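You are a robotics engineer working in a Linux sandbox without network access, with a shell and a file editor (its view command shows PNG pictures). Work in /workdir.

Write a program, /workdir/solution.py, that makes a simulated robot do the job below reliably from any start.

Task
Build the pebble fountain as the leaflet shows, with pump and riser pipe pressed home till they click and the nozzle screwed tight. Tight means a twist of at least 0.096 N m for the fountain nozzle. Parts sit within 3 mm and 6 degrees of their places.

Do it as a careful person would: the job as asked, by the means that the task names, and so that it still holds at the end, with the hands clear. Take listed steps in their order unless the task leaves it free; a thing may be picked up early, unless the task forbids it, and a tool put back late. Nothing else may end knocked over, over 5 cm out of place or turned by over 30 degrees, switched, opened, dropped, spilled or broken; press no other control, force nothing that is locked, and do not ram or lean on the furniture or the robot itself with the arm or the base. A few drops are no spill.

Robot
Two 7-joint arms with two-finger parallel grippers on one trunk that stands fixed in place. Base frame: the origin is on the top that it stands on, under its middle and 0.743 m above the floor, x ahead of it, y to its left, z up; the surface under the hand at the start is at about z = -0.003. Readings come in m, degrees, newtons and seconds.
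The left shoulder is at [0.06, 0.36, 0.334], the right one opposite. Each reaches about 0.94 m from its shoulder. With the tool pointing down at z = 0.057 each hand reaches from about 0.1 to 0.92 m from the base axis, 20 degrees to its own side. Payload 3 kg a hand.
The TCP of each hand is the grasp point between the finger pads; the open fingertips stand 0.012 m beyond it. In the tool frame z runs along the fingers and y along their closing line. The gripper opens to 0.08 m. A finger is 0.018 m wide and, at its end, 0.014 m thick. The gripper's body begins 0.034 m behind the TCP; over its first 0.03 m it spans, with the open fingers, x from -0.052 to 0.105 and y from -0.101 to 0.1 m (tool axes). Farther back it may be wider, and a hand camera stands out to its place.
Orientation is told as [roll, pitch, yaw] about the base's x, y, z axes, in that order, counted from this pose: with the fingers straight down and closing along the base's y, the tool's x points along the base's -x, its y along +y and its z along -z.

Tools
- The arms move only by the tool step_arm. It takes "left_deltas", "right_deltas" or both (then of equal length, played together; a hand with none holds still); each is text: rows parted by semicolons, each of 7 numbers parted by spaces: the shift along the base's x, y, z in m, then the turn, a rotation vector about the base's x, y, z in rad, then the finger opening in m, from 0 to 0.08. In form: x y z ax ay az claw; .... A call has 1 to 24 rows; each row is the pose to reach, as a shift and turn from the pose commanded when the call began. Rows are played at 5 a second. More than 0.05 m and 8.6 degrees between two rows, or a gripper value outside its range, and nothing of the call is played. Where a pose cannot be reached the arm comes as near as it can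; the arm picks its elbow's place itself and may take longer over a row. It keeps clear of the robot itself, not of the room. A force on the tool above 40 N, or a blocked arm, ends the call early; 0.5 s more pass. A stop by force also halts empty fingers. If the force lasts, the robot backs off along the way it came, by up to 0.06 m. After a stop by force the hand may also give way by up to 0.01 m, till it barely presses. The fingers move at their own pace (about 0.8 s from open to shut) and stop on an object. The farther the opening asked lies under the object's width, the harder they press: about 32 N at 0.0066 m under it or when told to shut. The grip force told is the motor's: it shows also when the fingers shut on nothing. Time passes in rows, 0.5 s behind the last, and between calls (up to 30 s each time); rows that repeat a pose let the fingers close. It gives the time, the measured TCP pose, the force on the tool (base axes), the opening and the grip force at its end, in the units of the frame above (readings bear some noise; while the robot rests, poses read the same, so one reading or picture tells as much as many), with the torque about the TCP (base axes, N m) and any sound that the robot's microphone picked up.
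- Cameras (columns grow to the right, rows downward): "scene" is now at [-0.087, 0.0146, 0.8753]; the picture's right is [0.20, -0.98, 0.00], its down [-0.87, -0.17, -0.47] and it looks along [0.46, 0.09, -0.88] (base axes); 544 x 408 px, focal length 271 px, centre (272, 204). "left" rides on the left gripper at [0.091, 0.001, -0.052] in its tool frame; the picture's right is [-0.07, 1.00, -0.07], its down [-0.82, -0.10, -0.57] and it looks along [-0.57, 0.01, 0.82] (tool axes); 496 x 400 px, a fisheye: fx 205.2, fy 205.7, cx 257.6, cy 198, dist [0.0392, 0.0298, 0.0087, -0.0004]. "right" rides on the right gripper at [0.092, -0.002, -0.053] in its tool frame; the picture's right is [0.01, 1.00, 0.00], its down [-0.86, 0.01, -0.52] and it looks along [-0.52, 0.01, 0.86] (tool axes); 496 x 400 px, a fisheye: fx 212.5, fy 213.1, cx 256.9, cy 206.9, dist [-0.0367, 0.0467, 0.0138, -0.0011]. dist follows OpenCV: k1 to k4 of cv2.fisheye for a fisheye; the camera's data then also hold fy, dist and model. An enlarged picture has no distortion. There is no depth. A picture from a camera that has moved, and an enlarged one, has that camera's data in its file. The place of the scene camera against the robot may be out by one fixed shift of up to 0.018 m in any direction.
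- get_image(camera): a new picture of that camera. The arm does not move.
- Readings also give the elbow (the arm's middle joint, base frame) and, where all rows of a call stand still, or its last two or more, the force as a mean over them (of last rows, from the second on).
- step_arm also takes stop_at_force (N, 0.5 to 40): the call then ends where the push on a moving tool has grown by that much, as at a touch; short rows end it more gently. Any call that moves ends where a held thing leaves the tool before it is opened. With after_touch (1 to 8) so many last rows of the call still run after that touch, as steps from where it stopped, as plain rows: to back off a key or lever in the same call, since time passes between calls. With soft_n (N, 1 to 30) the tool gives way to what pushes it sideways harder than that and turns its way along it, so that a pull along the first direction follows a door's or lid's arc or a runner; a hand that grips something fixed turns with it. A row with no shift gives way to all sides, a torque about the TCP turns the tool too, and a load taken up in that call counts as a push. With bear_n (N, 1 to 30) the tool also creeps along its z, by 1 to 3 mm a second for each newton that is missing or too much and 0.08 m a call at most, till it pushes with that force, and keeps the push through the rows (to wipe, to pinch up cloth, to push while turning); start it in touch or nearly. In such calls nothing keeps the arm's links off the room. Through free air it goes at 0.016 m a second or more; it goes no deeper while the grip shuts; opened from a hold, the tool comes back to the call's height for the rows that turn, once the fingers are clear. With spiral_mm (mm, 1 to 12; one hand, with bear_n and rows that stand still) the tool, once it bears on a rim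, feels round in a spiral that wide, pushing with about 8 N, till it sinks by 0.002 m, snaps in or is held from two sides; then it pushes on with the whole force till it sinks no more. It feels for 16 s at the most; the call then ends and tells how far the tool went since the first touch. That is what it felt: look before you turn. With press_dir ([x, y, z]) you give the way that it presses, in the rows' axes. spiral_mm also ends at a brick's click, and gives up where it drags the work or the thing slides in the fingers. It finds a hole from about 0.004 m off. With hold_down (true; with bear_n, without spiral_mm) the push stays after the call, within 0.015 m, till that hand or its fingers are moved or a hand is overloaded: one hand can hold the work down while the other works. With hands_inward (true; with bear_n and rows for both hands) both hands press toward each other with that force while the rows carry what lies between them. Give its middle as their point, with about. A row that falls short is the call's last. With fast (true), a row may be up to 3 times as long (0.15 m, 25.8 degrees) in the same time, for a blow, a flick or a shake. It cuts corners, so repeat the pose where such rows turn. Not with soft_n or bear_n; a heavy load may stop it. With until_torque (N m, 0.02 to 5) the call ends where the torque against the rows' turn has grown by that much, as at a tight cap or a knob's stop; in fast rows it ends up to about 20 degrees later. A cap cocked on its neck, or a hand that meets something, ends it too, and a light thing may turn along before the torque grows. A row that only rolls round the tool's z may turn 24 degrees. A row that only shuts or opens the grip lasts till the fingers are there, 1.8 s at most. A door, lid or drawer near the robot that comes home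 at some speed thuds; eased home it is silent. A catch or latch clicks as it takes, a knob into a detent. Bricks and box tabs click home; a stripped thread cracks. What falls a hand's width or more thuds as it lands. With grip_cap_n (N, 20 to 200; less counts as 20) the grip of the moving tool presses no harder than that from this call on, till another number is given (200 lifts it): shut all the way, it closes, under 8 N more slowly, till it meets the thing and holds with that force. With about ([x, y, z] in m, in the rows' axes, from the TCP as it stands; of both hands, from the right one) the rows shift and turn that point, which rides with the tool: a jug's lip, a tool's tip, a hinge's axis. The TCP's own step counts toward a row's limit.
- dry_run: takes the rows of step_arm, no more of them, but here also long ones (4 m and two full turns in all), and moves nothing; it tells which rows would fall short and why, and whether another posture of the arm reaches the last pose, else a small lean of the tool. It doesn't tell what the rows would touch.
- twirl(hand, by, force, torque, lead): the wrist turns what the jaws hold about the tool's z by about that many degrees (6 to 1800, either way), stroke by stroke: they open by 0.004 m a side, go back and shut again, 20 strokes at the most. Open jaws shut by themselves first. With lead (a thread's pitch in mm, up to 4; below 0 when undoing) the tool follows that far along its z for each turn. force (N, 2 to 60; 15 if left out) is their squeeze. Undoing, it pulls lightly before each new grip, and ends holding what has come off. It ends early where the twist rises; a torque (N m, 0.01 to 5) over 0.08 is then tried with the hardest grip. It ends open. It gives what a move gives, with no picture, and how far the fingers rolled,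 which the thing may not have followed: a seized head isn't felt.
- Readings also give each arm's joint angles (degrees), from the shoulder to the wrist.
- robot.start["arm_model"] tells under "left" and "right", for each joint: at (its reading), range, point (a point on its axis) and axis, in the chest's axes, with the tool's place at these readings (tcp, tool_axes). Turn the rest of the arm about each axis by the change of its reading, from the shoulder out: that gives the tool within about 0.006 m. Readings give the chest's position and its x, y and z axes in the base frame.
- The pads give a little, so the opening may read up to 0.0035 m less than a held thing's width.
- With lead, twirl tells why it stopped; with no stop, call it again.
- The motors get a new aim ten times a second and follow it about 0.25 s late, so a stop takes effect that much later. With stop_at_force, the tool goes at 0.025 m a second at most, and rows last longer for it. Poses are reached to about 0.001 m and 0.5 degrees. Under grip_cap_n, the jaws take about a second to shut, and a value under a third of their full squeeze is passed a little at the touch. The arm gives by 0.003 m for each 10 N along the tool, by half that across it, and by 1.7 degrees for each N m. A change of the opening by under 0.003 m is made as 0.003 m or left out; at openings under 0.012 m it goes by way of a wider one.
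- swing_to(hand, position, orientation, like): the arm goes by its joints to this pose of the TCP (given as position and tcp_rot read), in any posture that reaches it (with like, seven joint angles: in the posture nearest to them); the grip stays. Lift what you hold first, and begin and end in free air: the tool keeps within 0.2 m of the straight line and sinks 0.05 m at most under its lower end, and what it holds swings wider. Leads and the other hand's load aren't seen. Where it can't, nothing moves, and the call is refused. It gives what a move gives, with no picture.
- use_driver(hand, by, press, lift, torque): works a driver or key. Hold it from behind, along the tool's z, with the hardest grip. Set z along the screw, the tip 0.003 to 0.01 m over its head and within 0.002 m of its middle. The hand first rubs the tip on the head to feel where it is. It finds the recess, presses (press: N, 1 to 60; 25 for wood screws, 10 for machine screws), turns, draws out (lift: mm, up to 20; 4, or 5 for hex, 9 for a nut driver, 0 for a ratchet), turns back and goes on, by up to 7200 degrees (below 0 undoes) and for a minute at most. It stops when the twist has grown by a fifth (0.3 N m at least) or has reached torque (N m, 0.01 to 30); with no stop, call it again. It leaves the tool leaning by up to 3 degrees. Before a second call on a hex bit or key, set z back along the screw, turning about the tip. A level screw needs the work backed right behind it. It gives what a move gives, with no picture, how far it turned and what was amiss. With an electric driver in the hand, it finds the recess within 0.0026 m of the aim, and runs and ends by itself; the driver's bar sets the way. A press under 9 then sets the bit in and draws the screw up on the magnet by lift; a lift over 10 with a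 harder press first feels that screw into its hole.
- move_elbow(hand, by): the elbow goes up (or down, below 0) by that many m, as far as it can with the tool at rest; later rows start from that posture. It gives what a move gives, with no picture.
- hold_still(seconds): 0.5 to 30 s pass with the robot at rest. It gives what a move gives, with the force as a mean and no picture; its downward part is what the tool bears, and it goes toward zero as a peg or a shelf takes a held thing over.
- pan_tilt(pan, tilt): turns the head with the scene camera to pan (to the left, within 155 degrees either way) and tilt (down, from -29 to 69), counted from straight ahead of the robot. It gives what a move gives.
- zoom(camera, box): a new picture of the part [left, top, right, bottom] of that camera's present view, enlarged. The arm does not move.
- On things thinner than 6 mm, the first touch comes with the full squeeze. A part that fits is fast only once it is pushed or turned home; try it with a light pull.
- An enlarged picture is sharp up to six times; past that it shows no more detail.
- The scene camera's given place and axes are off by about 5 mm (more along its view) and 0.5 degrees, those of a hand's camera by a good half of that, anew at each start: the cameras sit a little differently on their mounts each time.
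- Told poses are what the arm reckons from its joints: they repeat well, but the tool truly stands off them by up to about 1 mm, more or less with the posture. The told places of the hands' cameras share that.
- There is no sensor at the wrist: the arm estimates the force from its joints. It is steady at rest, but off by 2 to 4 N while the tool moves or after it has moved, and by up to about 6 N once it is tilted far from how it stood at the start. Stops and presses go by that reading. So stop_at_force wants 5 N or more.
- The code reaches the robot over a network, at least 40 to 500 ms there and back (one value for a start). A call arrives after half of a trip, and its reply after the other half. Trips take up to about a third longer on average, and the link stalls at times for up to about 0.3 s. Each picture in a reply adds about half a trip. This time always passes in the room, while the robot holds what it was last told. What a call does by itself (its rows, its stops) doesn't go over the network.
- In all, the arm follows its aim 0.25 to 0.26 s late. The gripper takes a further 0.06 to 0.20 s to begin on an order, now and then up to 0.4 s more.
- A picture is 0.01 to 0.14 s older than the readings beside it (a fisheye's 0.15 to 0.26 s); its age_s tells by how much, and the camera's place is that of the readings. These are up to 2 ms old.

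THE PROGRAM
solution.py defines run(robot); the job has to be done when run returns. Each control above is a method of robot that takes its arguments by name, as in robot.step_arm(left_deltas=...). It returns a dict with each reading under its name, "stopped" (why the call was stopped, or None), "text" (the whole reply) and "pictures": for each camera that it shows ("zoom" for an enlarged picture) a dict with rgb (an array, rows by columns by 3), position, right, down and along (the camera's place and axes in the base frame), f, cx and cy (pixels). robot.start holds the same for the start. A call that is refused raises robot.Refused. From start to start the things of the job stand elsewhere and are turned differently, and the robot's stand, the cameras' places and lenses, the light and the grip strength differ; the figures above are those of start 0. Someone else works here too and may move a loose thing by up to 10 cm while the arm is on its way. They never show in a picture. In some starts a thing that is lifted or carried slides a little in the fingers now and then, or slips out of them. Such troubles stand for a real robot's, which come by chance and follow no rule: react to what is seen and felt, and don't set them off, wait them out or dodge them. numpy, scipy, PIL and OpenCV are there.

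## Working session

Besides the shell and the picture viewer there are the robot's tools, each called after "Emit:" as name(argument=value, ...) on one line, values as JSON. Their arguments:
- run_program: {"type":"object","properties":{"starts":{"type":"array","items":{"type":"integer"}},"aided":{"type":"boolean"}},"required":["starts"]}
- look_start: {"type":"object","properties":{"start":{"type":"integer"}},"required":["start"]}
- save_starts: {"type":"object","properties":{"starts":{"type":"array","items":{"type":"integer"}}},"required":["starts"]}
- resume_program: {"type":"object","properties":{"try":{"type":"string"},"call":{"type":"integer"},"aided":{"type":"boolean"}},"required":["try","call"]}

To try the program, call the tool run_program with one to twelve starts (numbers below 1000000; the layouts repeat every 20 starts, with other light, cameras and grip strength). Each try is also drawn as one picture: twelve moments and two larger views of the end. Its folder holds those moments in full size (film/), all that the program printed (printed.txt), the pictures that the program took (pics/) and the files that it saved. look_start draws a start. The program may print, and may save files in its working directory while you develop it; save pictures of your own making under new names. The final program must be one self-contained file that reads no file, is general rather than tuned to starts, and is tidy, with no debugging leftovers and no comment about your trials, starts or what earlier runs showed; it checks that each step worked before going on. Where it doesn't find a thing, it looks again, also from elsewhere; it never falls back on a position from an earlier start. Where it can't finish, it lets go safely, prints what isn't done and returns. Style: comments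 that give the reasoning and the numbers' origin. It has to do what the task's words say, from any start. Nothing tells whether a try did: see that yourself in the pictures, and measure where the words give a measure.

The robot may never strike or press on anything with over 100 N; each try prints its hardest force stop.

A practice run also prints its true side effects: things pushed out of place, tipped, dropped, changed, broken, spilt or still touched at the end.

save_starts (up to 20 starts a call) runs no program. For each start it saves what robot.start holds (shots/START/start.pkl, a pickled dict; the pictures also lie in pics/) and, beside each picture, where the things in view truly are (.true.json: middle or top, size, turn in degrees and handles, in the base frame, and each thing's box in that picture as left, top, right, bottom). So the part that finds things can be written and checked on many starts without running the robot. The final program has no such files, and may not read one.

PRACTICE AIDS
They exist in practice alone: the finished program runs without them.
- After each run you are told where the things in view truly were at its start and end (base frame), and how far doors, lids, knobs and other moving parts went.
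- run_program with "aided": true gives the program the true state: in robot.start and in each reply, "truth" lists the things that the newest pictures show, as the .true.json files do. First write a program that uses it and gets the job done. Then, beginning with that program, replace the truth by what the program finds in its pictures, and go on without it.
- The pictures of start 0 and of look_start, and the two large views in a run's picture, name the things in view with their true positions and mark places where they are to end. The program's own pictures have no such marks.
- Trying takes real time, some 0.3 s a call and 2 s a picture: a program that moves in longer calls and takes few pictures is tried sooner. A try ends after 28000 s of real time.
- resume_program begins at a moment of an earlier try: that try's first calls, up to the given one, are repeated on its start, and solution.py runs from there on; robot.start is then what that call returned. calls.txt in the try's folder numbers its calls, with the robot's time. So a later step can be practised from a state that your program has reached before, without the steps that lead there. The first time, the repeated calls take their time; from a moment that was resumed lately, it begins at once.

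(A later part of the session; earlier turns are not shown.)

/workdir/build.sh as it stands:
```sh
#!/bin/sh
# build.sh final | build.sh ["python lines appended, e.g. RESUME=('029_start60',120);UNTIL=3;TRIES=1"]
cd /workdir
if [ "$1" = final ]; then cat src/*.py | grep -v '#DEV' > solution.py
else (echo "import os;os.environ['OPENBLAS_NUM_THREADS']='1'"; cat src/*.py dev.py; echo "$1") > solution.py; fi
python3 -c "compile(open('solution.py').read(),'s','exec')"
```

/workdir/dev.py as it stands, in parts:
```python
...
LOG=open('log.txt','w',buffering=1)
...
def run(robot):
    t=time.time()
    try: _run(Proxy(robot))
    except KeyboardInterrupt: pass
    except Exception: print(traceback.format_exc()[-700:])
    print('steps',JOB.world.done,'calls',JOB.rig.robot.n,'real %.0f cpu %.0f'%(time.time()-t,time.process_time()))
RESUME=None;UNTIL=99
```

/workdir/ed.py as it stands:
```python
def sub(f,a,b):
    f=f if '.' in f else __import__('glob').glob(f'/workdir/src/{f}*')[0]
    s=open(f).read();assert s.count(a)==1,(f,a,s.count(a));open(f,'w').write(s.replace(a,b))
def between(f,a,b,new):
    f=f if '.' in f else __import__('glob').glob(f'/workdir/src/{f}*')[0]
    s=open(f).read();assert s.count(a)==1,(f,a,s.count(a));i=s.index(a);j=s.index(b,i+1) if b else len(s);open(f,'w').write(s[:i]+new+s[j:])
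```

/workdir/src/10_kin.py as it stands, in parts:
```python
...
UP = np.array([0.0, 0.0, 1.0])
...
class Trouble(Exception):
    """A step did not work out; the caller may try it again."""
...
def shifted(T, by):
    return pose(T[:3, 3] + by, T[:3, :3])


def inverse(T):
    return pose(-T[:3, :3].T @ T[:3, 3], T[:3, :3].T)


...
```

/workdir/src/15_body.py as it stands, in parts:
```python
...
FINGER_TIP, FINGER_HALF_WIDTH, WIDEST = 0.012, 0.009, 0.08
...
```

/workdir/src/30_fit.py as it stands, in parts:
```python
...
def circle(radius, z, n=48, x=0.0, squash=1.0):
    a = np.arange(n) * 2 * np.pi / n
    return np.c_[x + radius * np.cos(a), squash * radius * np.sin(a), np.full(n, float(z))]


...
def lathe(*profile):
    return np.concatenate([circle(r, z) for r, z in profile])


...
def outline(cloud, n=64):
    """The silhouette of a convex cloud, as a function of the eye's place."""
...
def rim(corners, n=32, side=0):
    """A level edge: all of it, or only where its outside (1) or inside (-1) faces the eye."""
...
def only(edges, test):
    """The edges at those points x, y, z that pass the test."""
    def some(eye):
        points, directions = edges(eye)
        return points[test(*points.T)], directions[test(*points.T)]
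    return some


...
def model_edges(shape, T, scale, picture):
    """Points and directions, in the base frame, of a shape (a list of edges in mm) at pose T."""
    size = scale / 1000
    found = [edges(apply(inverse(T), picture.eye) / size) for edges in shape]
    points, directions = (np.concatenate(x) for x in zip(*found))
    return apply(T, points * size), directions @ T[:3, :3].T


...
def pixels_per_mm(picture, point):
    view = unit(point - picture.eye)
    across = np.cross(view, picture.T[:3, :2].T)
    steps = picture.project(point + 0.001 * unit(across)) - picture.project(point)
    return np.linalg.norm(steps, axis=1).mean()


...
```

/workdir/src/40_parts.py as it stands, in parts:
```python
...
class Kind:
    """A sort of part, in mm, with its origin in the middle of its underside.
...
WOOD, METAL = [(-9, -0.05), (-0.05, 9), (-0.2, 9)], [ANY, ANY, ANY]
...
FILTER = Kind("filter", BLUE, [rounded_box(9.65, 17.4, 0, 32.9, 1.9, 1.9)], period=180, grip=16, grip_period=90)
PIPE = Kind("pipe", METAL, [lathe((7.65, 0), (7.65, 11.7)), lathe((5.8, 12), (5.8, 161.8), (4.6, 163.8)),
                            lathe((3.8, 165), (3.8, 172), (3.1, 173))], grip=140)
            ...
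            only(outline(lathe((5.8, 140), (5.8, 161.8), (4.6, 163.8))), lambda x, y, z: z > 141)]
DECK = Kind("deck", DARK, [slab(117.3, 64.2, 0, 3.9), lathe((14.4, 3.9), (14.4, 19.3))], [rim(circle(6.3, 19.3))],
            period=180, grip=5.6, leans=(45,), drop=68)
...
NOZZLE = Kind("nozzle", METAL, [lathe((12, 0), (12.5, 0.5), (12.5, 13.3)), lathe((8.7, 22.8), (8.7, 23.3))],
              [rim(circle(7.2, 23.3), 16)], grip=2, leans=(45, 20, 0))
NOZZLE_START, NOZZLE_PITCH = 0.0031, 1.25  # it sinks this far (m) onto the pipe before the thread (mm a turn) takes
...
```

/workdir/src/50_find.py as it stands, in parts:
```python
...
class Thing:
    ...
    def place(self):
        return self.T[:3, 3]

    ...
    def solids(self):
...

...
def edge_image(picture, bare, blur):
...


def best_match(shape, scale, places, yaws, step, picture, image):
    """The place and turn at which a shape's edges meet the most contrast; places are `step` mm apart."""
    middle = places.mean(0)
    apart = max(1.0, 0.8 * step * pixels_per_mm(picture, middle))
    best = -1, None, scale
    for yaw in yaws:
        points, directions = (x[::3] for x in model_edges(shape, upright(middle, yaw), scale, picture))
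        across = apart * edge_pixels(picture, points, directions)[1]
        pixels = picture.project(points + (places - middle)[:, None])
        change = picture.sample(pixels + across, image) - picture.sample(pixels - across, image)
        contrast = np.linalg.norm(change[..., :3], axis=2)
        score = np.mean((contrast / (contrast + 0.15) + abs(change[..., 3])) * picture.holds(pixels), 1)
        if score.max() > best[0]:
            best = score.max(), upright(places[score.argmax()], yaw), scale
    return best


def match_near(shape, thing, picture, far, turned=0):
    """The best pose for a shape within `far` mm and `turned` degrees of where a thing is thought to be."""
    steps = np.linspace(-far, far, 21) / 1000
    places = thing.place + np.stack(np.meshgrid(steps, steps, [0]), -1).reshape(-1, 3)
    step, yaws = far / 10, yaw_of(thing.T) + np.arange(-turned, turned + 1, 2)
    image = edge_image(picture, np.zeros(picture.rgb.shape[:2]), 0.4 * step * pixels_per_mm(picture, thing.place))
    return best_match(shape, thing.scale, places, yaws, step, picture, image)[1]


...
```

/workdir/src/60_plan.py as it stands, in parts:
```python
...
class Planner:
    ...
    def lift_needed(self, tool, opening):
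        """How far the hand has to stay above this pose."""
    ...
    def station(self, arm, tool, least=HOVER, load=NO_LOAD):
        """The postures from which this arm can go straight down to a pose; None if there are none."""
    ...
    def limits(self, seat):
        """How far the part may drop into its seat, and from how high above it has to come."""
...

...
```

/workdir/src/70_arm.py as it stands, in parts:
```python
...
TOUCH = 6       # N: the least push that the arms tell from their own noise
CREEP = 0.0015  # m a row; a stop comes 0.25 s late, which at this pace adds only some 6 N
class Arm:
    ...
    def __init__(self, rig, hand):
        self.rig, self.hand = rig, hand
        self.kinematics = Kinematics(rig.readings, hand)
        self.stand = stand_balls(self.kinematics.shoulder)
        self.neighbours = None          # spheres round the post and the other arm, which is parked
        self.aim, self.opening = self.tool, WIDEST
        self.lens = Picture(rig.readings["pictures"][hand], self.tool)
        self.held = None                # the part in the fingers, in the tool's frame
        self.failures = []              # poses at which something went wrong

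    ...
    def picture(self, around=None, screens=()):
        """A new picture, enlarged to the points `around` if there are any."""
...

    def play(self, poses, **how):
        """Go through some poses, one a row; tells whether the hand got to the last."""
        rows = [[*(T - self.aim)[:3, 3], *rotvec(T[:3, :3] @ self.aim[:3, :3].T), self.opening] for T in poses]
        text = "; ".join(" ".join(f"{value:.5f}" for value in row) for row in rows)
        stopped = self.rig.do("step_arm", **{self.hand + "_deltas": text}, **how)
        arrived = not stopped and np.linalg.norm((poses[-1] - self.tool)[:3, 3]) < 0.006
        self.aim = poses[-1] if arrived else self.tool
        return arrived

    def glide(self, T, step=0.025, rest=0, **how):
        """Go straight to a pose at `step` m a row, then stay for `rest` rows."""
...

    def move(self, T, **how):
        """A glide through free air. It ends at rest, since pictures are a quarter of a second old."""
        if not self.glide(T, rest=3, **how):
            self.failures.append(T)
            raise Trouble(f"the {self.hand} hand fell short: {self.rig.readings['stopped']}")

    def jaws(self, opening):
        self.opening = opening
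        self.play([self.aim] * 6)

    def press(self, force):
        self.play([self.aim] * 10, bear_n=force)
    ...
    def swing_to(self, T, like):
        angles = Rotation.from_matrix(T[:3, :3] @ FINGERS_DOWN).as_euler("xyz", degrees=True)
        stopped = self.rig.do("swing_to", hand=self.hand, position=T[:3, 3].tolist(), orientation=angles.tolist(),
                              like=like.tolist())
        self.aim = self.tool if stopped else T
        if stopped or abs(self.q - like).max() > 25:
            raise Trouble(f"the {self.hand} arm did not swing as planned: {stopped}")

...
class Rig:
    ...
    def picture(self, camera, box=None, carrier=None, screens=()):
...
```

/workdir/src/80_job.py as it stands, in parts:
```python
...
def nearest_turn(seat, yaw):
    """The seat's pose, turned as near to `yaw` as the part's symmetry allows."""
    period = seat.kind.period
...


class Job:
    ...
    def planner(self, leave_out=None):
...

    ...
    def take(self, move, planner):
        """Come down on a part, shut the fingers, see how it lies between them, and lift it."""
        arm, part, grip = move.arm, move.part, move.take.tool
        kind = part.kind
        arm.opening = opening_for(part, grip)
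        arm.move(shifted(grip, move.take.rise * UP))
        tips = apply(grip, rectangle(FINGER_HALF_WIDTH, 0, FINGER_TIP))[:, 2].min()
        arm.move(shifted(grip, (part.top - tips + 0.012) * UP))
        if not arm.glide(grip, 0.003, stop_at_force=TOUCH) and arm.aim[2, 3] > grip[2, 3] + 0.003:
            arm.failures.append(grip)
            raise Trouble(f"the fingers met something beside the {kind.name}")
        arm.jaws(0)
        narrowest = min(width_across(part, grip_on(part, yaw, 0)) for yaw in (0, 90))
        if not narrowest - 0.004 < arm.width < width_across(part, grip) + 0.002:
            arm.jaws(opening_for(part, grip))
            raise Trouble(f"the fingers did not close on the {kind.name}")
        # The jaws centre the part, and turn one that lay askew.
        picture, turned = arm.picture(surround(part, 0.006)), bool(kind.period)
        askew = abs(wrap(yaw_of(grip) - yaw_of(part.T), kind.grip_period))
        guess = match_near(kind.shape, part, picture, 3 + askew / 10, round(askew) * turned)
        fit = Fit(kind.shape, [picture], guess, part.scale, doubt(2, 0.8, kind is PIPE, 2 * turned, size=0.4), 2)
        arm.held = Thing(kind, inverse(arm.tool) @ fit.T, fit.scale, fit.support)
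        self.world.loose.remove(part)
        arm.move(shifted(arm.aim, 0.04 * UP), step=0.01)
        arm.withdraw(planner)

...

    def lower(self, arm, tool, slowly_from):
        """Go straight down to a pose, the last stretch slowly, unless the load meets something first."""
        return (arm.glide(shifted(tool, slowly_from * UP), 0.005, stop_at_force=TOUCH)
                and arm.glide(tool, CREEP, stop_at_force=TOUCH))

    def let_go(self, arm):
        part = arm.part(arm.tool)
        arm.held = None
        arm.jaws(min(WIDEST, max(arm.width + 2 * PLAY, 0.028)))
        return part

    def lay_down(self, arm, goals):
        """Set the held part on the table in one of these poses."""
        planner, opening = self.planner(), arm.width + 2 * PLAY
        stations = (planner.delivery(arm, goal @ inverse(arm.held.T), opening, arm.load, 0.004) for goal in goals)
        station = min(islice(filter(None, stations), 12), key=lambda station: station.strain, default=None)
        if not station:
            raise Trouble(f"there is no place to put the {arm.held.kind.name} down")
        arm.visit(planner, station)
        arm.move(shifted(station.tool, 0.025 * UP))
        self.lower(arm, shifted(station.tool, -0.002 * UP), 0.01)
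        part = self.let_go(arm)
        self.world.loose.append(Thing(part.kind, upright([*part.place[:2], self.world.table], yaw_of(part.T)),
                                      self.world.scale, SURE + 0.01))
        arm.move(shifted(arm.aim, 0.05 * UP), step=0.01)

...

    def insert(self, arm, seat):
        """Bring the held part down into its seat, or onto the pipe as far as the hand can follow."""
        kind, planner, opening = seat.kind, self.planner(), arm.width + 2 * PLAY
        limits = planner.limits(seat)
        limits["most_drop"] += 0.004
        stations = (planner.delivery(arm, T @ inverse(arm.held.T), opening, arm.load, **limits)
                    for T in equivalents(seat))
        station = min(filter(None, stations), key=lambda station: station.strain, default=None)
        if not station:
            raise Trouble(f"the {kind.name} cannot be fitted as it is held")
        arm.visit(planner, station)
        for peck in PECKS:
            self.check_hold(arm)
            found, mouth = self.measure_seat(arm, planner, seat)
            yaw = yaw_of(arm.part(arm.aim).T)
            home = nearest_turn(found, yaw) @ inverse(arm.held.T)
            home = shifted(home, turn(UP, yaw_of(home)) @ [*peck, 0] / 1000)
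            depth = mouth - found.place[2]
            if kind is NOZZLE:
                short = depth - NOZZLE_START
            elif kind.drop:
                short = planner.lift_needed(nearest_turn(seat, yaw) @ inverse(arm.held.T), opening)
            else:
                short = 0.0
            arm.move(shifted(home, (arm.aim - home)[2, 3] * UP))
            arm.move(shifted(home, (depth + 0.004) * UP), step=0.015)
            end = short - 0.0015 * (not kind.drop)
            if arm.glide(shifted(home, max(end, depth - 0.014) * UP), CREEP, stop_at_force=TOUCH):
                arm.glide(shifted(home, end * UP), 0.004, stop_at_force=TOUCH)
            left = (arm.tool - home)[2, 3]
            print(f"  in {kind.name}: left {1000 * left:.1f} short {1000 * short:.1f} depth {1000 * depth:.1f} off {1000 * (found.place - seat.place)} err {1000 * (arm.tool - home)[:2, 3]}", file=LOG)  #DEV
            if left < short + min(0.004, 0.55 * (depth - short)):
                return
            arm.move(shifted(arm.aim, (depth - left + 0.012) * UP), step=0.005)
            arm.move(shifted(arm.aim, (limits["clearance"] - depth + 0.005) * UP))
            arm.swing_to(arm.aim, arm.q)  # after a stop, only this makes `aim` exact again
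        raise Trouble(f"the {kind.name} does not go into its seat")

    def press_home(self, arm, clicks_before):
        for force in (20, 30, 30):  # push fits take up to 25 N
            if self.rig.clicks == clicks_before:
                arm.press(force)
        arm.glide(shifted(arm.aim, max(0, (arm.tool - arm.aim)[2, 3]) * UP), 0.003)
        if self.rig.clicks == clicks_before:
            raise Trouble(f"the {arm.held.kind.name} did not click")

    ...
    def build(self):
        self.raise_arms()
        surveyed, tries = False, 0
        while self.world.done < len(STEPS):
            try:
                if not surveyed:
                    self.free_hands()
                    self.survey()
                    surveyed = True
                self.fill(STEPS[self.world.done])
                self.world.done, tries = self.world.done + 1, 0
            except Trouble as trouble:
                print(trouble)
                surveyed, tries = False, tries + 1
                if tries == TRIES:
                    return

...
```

```bash
cd /workdir && cat > tmp/e.py <<'E'
from ed import *
between('40','PIPE = Kind("pipe"','DECK = Kind','''PIPE = Kind("pipe", METAL, [lathe((7.65, 0), (7.65, 11.7)), lathe((5.85, 12), (5.85, 161.8), (4.4, 164.5)),
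                            lathe((3.8, 164.5), (3.8, 172), (2.95, 173))], grip=140)
PIPE_TIP = [rim(circle(2.95, 173), 48), rim(circle(4.4, 164.5), 48, 1), outline(PIPE.solids[2], 32),
            only(outline(lathe((5.85, 140), (5.85, 161.8)), 48), lambda x, y, z: (z > 141) & (z < 161))]
''')
sub('50','''    image = edge_image(picture, np.zeros(picture.rgb.shape[:2]), 0.4 * step * pixels_per_mm(picture, thing.place))
''','''    size = pixels_per_mm(picture, model_edges(shape, thing.T, thing.scale, picture)[0].mean(0))
    image = edge_image(picture, np.zeros(picture.rgb.shape[:2]), 0.4 * step * size)
''')
sub('50','''    apart = max(1.0, 0.8 * step * pixels_per_mm(picture, middle))
    best =''','''    best =''')
sub('50','''        across = apart * edge''','''        apart = max(1.0, 0.8 * step * pixels_per_mm(picture, points.mean(0)))
        across = apart * edge''')
sub('80',"        arm.move(shifted(grip, move.take.rise * UP))\n","        arm.move(shifted(grip, (arm.aim - grip)[2, 3] * UP))\n")
between('80',"            depth = mouth - found.place[2]","    def press_home",'''            depth = mouth - found.place[2]
            if kind is NOZZLE:
                # It enters by less than the cameras can tell, so its rim first feels the height of the pipe's tip.
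                depth = self.feel_down(arm, shifted(home, 0.0075 * home[:3, 1]), depth, depth - 0.005)
                arm.move(shifted(arm.aim, 0.005 * UP))
                short = depth - NOZZLE_START
            elif kind.drop:
                short = planner.lift_needed(nearest_turn(seat, yaw) @ inverse(arm.held.T), opening)
            else:
                short = 0.0
            left = self.feel_down(arm, home, depth, short - 0.0015 * (not kind.drop))
            print(f"  in {kind.name}: left {1000 * left:.1f} short {1000 * short:.1f} depth {1000 * depth:.1f} off {1000 * (found.place - seat.place)} err {1000 * (arm.tool - home)[:2, 3]}", file=LOG)  #DEV
            if left < short + min(0.004, 0.55 * (depth - short)):
                return
            arm.move(shifted(arm.aim, (max(0, depth - left) + 0.012) * UP), step=0.005)
            arm.move(shifted(arm.aim, (limits["clearance"] - depth + 0.005) * UP))
        raise Trouble(f"the {kind.name} does not go into its seat")

''')
sub('80','''    def insert(self, arm, seat):''','''    def feel_down(self, arm, home, depth, end):
        """Go down to `end` above a pose, most slowly from `depth` on; returns how far above it the hand got."""
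        arm.move(shifted(home, (arm.aim - home)[2, 3] * UP))
        for height, step in ((depth + 0.004, 0.005), (max(end, depth - 0.014), CREEP), (end, 0.004)):
            if height < (arm.aim - home)[2, 3] - 0.0002:
                if not arm.glide(shifted(home, height * UP), step, stop_at_force=TOUCH):
                    break
        return (arm.tool - home)[2, 3]

    def insert(self, arm, seat):''')
between('80',"    def lower(self, arm, tool","    def let_go",'')
sub('80','''        arm.move(shifted(station.tool, 0.025 * UP))
        self.lower(arm, shifted(station.tool, -0.002 * UP), 0.01)
''','''        arm.move(shifted(station.tool, 0.045 * UP))
        self.feel_down(arm, station.tool, 0.006, -0.003)
''')
sub('70','''        self.aim = poses[-1] if arrived else self.tool
''','''        self.aim = poses[-1] if arrived else self.tool
        self.aim_exact &= arrived
''')
sub('70','''        self.aim, self.opening = self.tool, WIDEST
''','''        self.aim, self.opening = self.tool, WIDEST
        self.aim_exact = True           # a move that ends early leaves it uncertain by a millimetre
''')
sub('70','''            raise Trouble(f"the {self.hand} hand fell short: {self.rig.readings['stopped']}")
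''','''            raise Trouble(f"the {self.hand} hand fell short: {self.rig.readings['stopped']}")

    def renew_aim(self):
        """A swing is the only move that names its pose outright."""
        if not self.aim_exact:
            self.swing_to(self.aim, self.q)
''')
sub('70',"        self.aim = self.tool if stopped else T\n","        self.aim, self.aim_exact = self.tool if stopped else T, not stopped\n")
sub('80','''how far above it the hand got."""
''','''how far above it the hand got."""
        arm.renew_aim()
''')
sub('80',"                print(trouble)\n","                print(trouble)\n                print('!!', trouble, file=LOG)  #DEV\n")
sub('dev.py',"'real %.0f cpu %.0f'%(time.time()-t,time.process_time()))","'real %.0f cpu %.0f'%(time.time()-t,time.process_time()),'MB',__import__('resource').getrusage(0).ru_maxrss//1024)")
E
./py tmp/e.py; ./build.sh "TRIES=3"; grep -A1 -B1 "swing_to<insert\|<insert l" runs/030*/log.txt | grep -B1 -A1 -E "^[0-9]+ [0-9]+ insert" | cut -c1-120 | grep -v fit
```

```text
100 162 glide<move<insert l [405.8 140.2 105. ] F [-1.0, -0.2, -1.6] w 0.0343  
101 163 insert l [407.4 140.3 105.1] F [-1.2, -0.2, -0.7] w 0.0343  
--
--
111 176 glide<move<insert l [406.4 139.3 104.5] F [-1.1, -0.9, -0.6] w 0.0343  
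112 177 insert l [406.3 139.3 104.4] F [-1.0, -0.9, -0.7] w 0.0343  
--
--
148 230 glide<move<insert l [412.4 177.4 107.2] F [-1.6, 0.8, 0.2] w 0.0339  
149 230 insert l [412.4 177.5 107.1] F [-1.6, 0.7, 0.2] w 0.0339  
--
159 244 glide<move<insert l [412.3 178.  107.4] F [-0.8, -1.5, -0.4] w 0.0339  
160 245 insert l [412.2 178.1 107.3] F [-0.7, -1.5, -0.4] w 0.0339  
```

```bash
cd /workdir && sed -i 's/arm.move(shifted(arm.aim, 0.005 \* UP))/arm.move(shifted(arm.aim, 0.012 * UP))/' src/80_job.py && ./build.sh "TRIES=3"; free -m | head -2
```

```text
               total        used        free      shared  buff/cache   available
Mem:            3984         304        3537          13         365        3679
```

Emit:
run_program(starts=[61,62,63,64,65])

```text
start 61: the program ran to its end; ended at 1166 s after 726 calls; force stops 0; side effects: tf stone0 is still touched; picture: runs/033_start61/film.png
truly, at the start (base frame, m): fountain basin middle [0.375, 0.143, 0.03], turned -98.0 degrees; filter cartridge middle [0.501, 0.022, 0.015], turned 147.0 degrees; filter cartridge middle [0.202, 0.015, 0.015], turned -48.0 degrees; fountain deck middle [0.208, 0.479, 0.008], turned -91.0 degrees; candle cup middle [0.361, -0.188, 0.005], turned -77.0 degrees; tea light middle [0.22, -0.067, 0.006], turned 49.0 degrees; candle cup middle [0.423, -0.064, 0.005], turned -138.0 degrees; tea light middle [0.511, -0.138, 0.006], turned -137.0 degrees; grey pebble middle [0.354, -0.277, 0.007], turned -178.0 degrees; red pebble middle [0.124, -0.058, 0.007], turned -17.0 degrees; spacer ring middle [0.555, 0.246, 0.004], turned -122.0 degrees; white pebble middle [0.459, -0.196, 0.007], turned -156.0 degrees; black pebble middle [0.062, -0.222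, 0.007], turned 93.0 degrees; spacer ring middle [0.402, 0.487, 0.014], turned 64.0 degrees; yellow pebble middle [0.486, 0.089, 0.006], turned 80.0 degrees; fountain pump middle [0.233, 0.107, 0.018], turned -151.0 degrees
truly, at the end (base frame, m): fountain basin middle [0.375, 0.143, 0.03], turned -98.0 degrees; filter cartridge middle [0.38, 0.181, 0.029], turned 81.0 degrees; filter cartridge middle [0.369, 0.104, 0.028], turned -97.0 degrees; fountain deck middle [0.375, 0.143, 0.072], turned -99.0 degrees; candle cup middle [0.361, -0.188, 0.005], turned -77.0 degrees; tea light middle [0.22, -0.067, 0.006], turned 49.0 degrees; candle cup middle [0.423, -0.064, 0.005], turned -138.0 degrees; tea light middle [0.511, -0.138, 0.006], turned -137.0 degrees; grey pebble middle [0.191, 0.078, 0.062], turned -31.0 degrees; spacer ring middle [0.198, 0.199, 0.004], turned -166.0 degrees; red pebble middle [0.124, -0.058, 0.007], turned -17.0 degrees; white pebble middle [0.459, -0.196, 0.007], turned -156.0 degrees; black pebble middle [0.062, -0.222, 0.007], turned 93.0 degrees; yellow pebble middle [0.486, 0.089, 0.006], turned 80.0 degrees; fountain pump middle [0.375, 0.143, 0.028], turned -99.0 degrees; riser pipe middle [0.375, 0.143, 0.127], turned 166.0 degrees
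the pump did not click
the deck slipped out of the fingers
the grey pebble slipped out of the fingers
the grey pebble does not go into its seat
the left arm finds no clear way
 ~~~~~~~~~~~~~^^^^^^^^^^^^^^^^^^^^^^^^^^^^^^^^^^^^^^^^^^^^^^^^^^^^^^^^^^^^^^^^^^
  File "solution.py", line 1693, in lay_down
    arm.visit(planner, station)
    ~~~~~~~~~^^^^^^^^^^^^^^^^^^
  File "solution.py", line 1454, in visit
    self.travel(planner, station.postures)
    ~~~~~~~~~~~^^^^^^^^^^^^^^^^^^^^^^^^^^^
  File "solution.py", line 1437, in travel
    for q in planner.route(self, goals, self.load, self.rig.random, direct=tries_left == 3):
             ~~~~~~~~~~~~~^^^^^^^^^^^^^^^^^^^^^^^^^^^^^^^^^^^^^^^^^^^^^^^^^^^^^^^^^^^^^^^^^
  File "solution.py", line 1236, in route
    raise Trouble(f"the {arm.hand} arm finds no clear way")
<run_path>.Trouble: the left arm finds no clear way

steps 5 calls 726 real 1048 cpu 175 MB 428

start 62: the program ran to its end; ended at 466 s after 261 calls; force stops 0; side effects: tf filter1 is still touched; picture: runs/033_start62/film.png
truly, at the start (base frame, m): fountain basin middle [0.367, -0.01, 0.024], turned -91.0 degrees; filter cartridge middle [0.111, 0.184, 0.01], turned 76.0 degrees; filter cartridge middle [0.184, -0.439, 0.01], turned 149.0 degrees; fountain deck middle [0.235, 0.338, 0.003], turned -102.0 degrees; candle cup middle [0.525, -0.012, -0.001], turned -158.0 degrees; tea light middle [0.488, -0.104, 0.001], turned -155.0 degrees; candle cup middle [0.176, -0.298, -0.001], turned -75.0 degrees; tea light middle [0.552, -0.314, 0.001], turned -140.0 degrees; grey pebble middle [0.413, -0.482, 0.002], turned 54.0 degrees; spacer ring middle [0.462, 0.237, 0.009], turned 5.0 degrees; red pebble middle [0.3, -0.227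, 0.002], turned 93.0 degrees; spacer ring middle [0.547, 0.209, -0.001], turned 115.0 degrees; white pebble middle [0.437, -0.295, 0.001], turned -123.0 degrees; spacer ring middle [0.481, 0.105, -0.001], turned 130.0 degrees; black pebble middle [0.187, -0.025, 0.001], turned -109.0 degrees; spacer ring middle [0.569, 0.086, -0.001], turned 100.0 degrees
truly, at the end (base frame, m): fountain basin middle [0.367, -0.01, 0.024], turned -91.0 degrees; filter cartridge middle [0.368, 0.028, 0.02], turned -91.0 degrees; filter cartridge middle [0.504, -0.247, 0.198], turned -158.0 degrees; fountain deck middle [0.235, 0.338, 0.003], turned -102.0 degrees; candle cup middle [0.525, -0.012, -0.001], turned -158.0 degrees; tea light middle [0.488, -0.104, 0.001], turned -155.0 degrees; candle cup middle [0.176, -0.298, -0.001], turned -75.0 degrees; tea light middle [0.552, -0.314, 0.001], turned -140.0 degrees; grey pebble middle [0.413, -0.482, 0.002], turned 54.0 degrees; spacer ring middle [0.462, 0.237, 0.009], turned 5.0 degrees; red pebble middle [0.3, -0.227, 0.002], turned 93.0 degrees; spacer ring middle [0.547, 0.209, -0.001], turned 115.0 degrees; white pebble middle [0.437, -0.295, 0.001], turned -123.0 degrees; spacer ring middle [0.481, 0.105, -0.001], turned 130.0 degrees; black pebble middle [0.187, -0.025, 0.001], turned -109.0 degrees; spacer ring middle [0.569, 0.086, -0.001], turned 100.0 degrees
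the left hand fell short: None
the fingers did not close on the filter
the right arm finds no clear way
the right arm finds no clear way
^^^^^^^^^^^^^^^^^
  File "solution.py", line 1454, in visit
    self.travel(planner, station.postures)
    ~~~~~~~~~~~^^^^^^^^^^^^^^^^^^^^^^^^^^^
  File "solution.py", line 1438, in travel
    self.swing(q)
    ~~~~~~~~~~^^^
  File "solution.py", line 1417, in swing
    self.swing_to(T, q)
    ~~~~~~~~~~~~~^^^^^^
  File "solution.py", line 1421, in swing_to
    stopped = self.rig.do("swing_to", hand=self.hand, position=T[:3, 3].tolist(), orientation=angles.tolist(),
                          like=like.tolist())
  File "solution.py", line 1478, in do
    raise Trouble(f"{control} was refused: {refusal}") from None
<run_path>.Trouble: swing_to was refused: it found no way there; nothing moved

steps 2 calls 261 real 521 cpu 173 MB 444

start 63: the program ran to its end; ended at 408 s after 253 calls; force stops 0; side effects: none; picture: runs/033_start63/film.png
truly, at the start (base frame, m): fountain basin middle [0.393, -0.2, 0.028], turned -86.0 degrees; filter cartridge middle [0.157, 0.071, 0.013], turned -146.0 degrees; filter cartridge middle [0.213, 0.057, 0.013], turned 145.0 degrees; fountain deck middle [0.174, 0.204, 0.007], turned 13.0 degrees; candle cup middle [0.365, -0.537, 0.003], turned 70.0 degrees; tea light middle [0.518, -0.231, 0.005], turned -16.0 degrees; candle cup middle [0.296, -0.428, 0.003], turned -164.0 degrees; tea light middle [0.401, -0.364, 0.005], turned 141.0 degrees; grey pebble middle [0.515, -0.359, 0.006], turned -175.0 degrees; spacer ring middle [0.495, -0.072, 0.003], turned -129.0 degrees; red pebble middle [0.443, -0.511, 0.006], turned 117.0 degrees; spacer ring middle [0.581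, 0.185, 0.003], turned -125.0 degrees; white pebble middle [0.259, -0.529, 0.005], turned -125.0 degrees; spacer ring middle [0.356, 0.037, 0.003], turned -64.0 degrees; black pebble middle [0.516, -0.666, 0.005], turned -163.0 degrees; spacer ring middle [0.549, -0.014, 0.003], turned 2.0 degrees
truly, at the end (base frame, m): fountain basin middle [0.393, -0.2, 0.028], turned -86.0 degrees; filter cartridge middle [0.395, -0.237, 0.024], turned 95.0 degrees; filter cartridge middle [0.39, -0.162, 0.024], turned 93.0 degrees; fountain deck middle [0.174, 0.204, 0.007], turned 13.0 degrees; candle cup middle [0.365, -0.537, 0.003], turned 70.0 degrees; tea light middle [0.518, -0.231, 0.005], turned -16.0 degrees; candle cup middle [0.296, -0.428, 0.003], turned -164.0 degrees; tea light middle [0.401, -0.364, 0.005], turned 141.0 degrees; grey pebble middle [0.515, -0.359, 0.006], turned -175.0 degrees; spacer ring middle [0.495, -0.072, 0.003], turned -129.0 degrees; red pebble middle [0.443, -0.511, 0.006], turned 117.0 degrees; spacer ring middle [0.581, 0.185, 0.003], turned -125.0 degrees; white pebble middle [0.259, -0.529, 0.005], turned -125.0 degrees; spacer ring middle [0.356, 0.037, 0.003], turned -64.0 degrees; black pebble middle [0.516, -0.666, 0.005], turned -163.0 degrees; spacer ring middle [0.549, -0.014, 0.003], turned 2.0 degrees
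the left hand fell short: None
no pipe can be reached
no pipe is to be seen
Not done: pipe, deck, grey pebble, ring, red pebble, ring, white pebble, ring, black pebble, ring, yellow pebble, nozzle, cup, cup, tea light, tea light
steps 3 calls 253 real 454 cpu 131 MB 453

start 64: the program ran to its end; ended at 2227 s after 1203 calls; force stops 0; side effects: none; picture: runs/033_start64/film.png
truly, at the start (base frame, m): fountain basin middle [0.227, 0.113, 0.025], turned 5.0 degrees; filter cartridge middle [0.021, 0.199, 0.01], turned 131.0 degrees; filter cartridge middle [0.093, -0.111, 0.01], turned 179.0 degrees; fountain deck middle [0.21, 0.339, 0.004], turned -77.0 degrees; candle cup middle [0.46, -0.204, 0.0], turned -47.0 degrees; tea light middle [0.25, -0.037, 0.002], turned -12.0 degrees; candle cup middle [0.41, -0.281, 0.0], turned 4.0 degrees; tea light middle [0.43, 0.034, 0.002], turned -91.0 degrees; grey pebble middle [0.297, -0.156, 0.003], turned -87.0 degrees; red pebble middle [0.45, -0.113, 0.003], turned 151.0 degrees; white pebble middle [0.307, -0.273, 0.002], turned -51.0 degrees; spacer ring middle [0.459, 0.278, 0.0], turned -49.0 degrees; black pebble middle [0.122, -0.237, 0.002], turned 14.0 degrees; spacer ring middle [0.513, 0.427, 0.0], turned -62.0 degrees; yellow pebble middle [0.014, -0.155, 0.002], turned -79.0 degrees; fountain pump middle [0.182, -0.15, 0.013], turned 118.0 degrees
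truly, at the end (base frame, m): fountain basin middle [0.228, 0.113, 0.025], turned 5.0 degrees; fountain deck middle [0.227, 0.114, 0.065], turned 6.0 degrees; candle cup middle [0.46, -0.204, 0.0], turned -47.0 degrees; tea light middle [0.25, -0.037, 0.002], turned -12.0 degrees; candle cup middle [0.41, -0.281, 0.0], turned 4.0 degrees; tea light middle [0.43, 0.034, 0.002], turned -91.0 degrees; grey pebble middle [0.226, 0.113, 0.084], turned -175.0 degrees; spacer ring middle [0.317, 0.509, 0.0], turned 162.0 degrees; red pebble middle [0.226, 0.112, 0.113], turned -150.0 degrees; spacer ring middle [0.56, 0.229, 0.0], turned -136.0 degrees; white pebble middle [0.307, -0.273, 0.002], turned -51.0 degrees; black pebble middle [0.122, -0.237, 0.002], turned 14.0 degrees; spacer ring middle [0.4, -0.432, 0.0], turned 177.0 degrees; yellow pebble middle [0.014, -0.155, 0.002], turned -79.0 degrees; riser pipe middle [0.228, 0.113, 0.119], turned 126.0 degrees; fountain nozzle middle [0.397, -0.025, 0.005], turned 63.0 degrees
swing_to was refused: it found no way there; nothing moved
the right hand fell short: None
the right hand fell short: stopped in row 8 (right hand): the held thing left the tool; the commanded pose is now the measured one
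the pipe does not go into its seat
the deck cannot be fitted as it is held
the fingers met something beside the deck
the ring does not go into its seat
the ring does not go into its seat
the ring does not go into its seat
Not done: ring, white pebble, ring, black pebble, ring, yellow pebble, nozzle, cup, cup, tea light, tea light
steps 8 calls 1203 real 2136 cpu 347 MB 454

start 65: the program ran to its end; ended at 414 s after 253 calls; force stops 0; side effects: none; picture: runs/033_start65/film.png
truly, at the start (base frame, m): fountain basin middle [0.384, 0.085, 0.021], turned -107.0 degrees; filter cartridge middle [0.139, 0.061, 0.007], turned -85.0 degrees; filter cartridge middle [0.12, -0.19, 0.007], turned 1.0 degrees; fountain deck middle [0.255, 0.391, 0.001], turned 174.0 degrees; candle cup middle [0.242, -0.352, -0.003], turned -154.0 degrees; tea light middle [0.536, 0.119, -0.001], turned -148.0 degrees; candle cup middle [0.16, -0.264, -0.003], turned 88.0 degrees; tea light middle [0.533, 0.009, -0.001], turned 153.0 degrees; grey pebble middle [0.364, -0.153, 0.0], turned 33.0 degrees; spacer ring middle [0.546, 0.524, -0.003], turned 134.0 degrees; red pebble middle [0.375, -0.267, 0.0], turned -174.0 degrees; spacer ring middle [0.531, 0.241, -0.003], turned -157.0 degrees; white pebble middle [0.195, -0.127, -0.001], turned -156.0 degrees; spacer ring middle [0.591, 0.202, -0.003], turned -141.0 degrees; black pebble middle [0.012, -0.107, -0.001], turned -34.0 degrees; spacer ring middle [0.527, 0.182, -0.003], turned -91.0 degrees
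truly, at the end (base frame, m): fountain basin middle [0.384, 0.085, 0.021], turned -107.0 degrees; filter cartridge middle [0.395, 0.12, 0.017], turned 73.0 degrees; filter cartridge middle [0.12, -0.19, 0.007], turned 1.0 degrees; fountain deck middle [0.255, 0.391, 0.001], turned 174.0 degrees; candle cup middle [0.242, -0.352, -0.003], turned -154.0 degrees; tea light middle [0.536, 0.119, -0.001], turned -148.0 degrees; candle cup middle [0.16, -0.264, -0.003], turned 88.0 degrees; tea light middle [0.533, 0.009, -0.001], turned 153.0 degrees; grey pebble middle [0.364, -0.153, 0.0], turned 33.0 degrees; red pebble middle [0.375, -0.267, 0.0], turned -174.0 degrees; white pebble middle [0.195, -0.127, -0.001], turned -156.0 degrees; black pebble middle [0.012, -0.107, -0.001], turned -34.0 degrees; yellow pebble middle [0.455, -0.163, -0.001], turned -154.0 degrees; fountain pump middle [0.384, 0.085, 0.019], turned -107.0 degrees; riser pipe middle [0.534, 0.452, 0.084], turned -172.0 degrees; fountain nozzle middle [0.661, 0.347, 0.003], turned 30.0 degrees
swing_to was refused: it found no way there; nothing moved
swing_to was refused: it found no way there; nothing moved
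the left hand fell short: None
Not done: filter, pipe, deck, grey pebble, ring, red pebble, ring, white pebble, ring, black pebble, ring, yellow pebble, nozzle, cup, cup, tea light, tea light
steps 2 calls 253 real 436 cpu 113 MB 445
```

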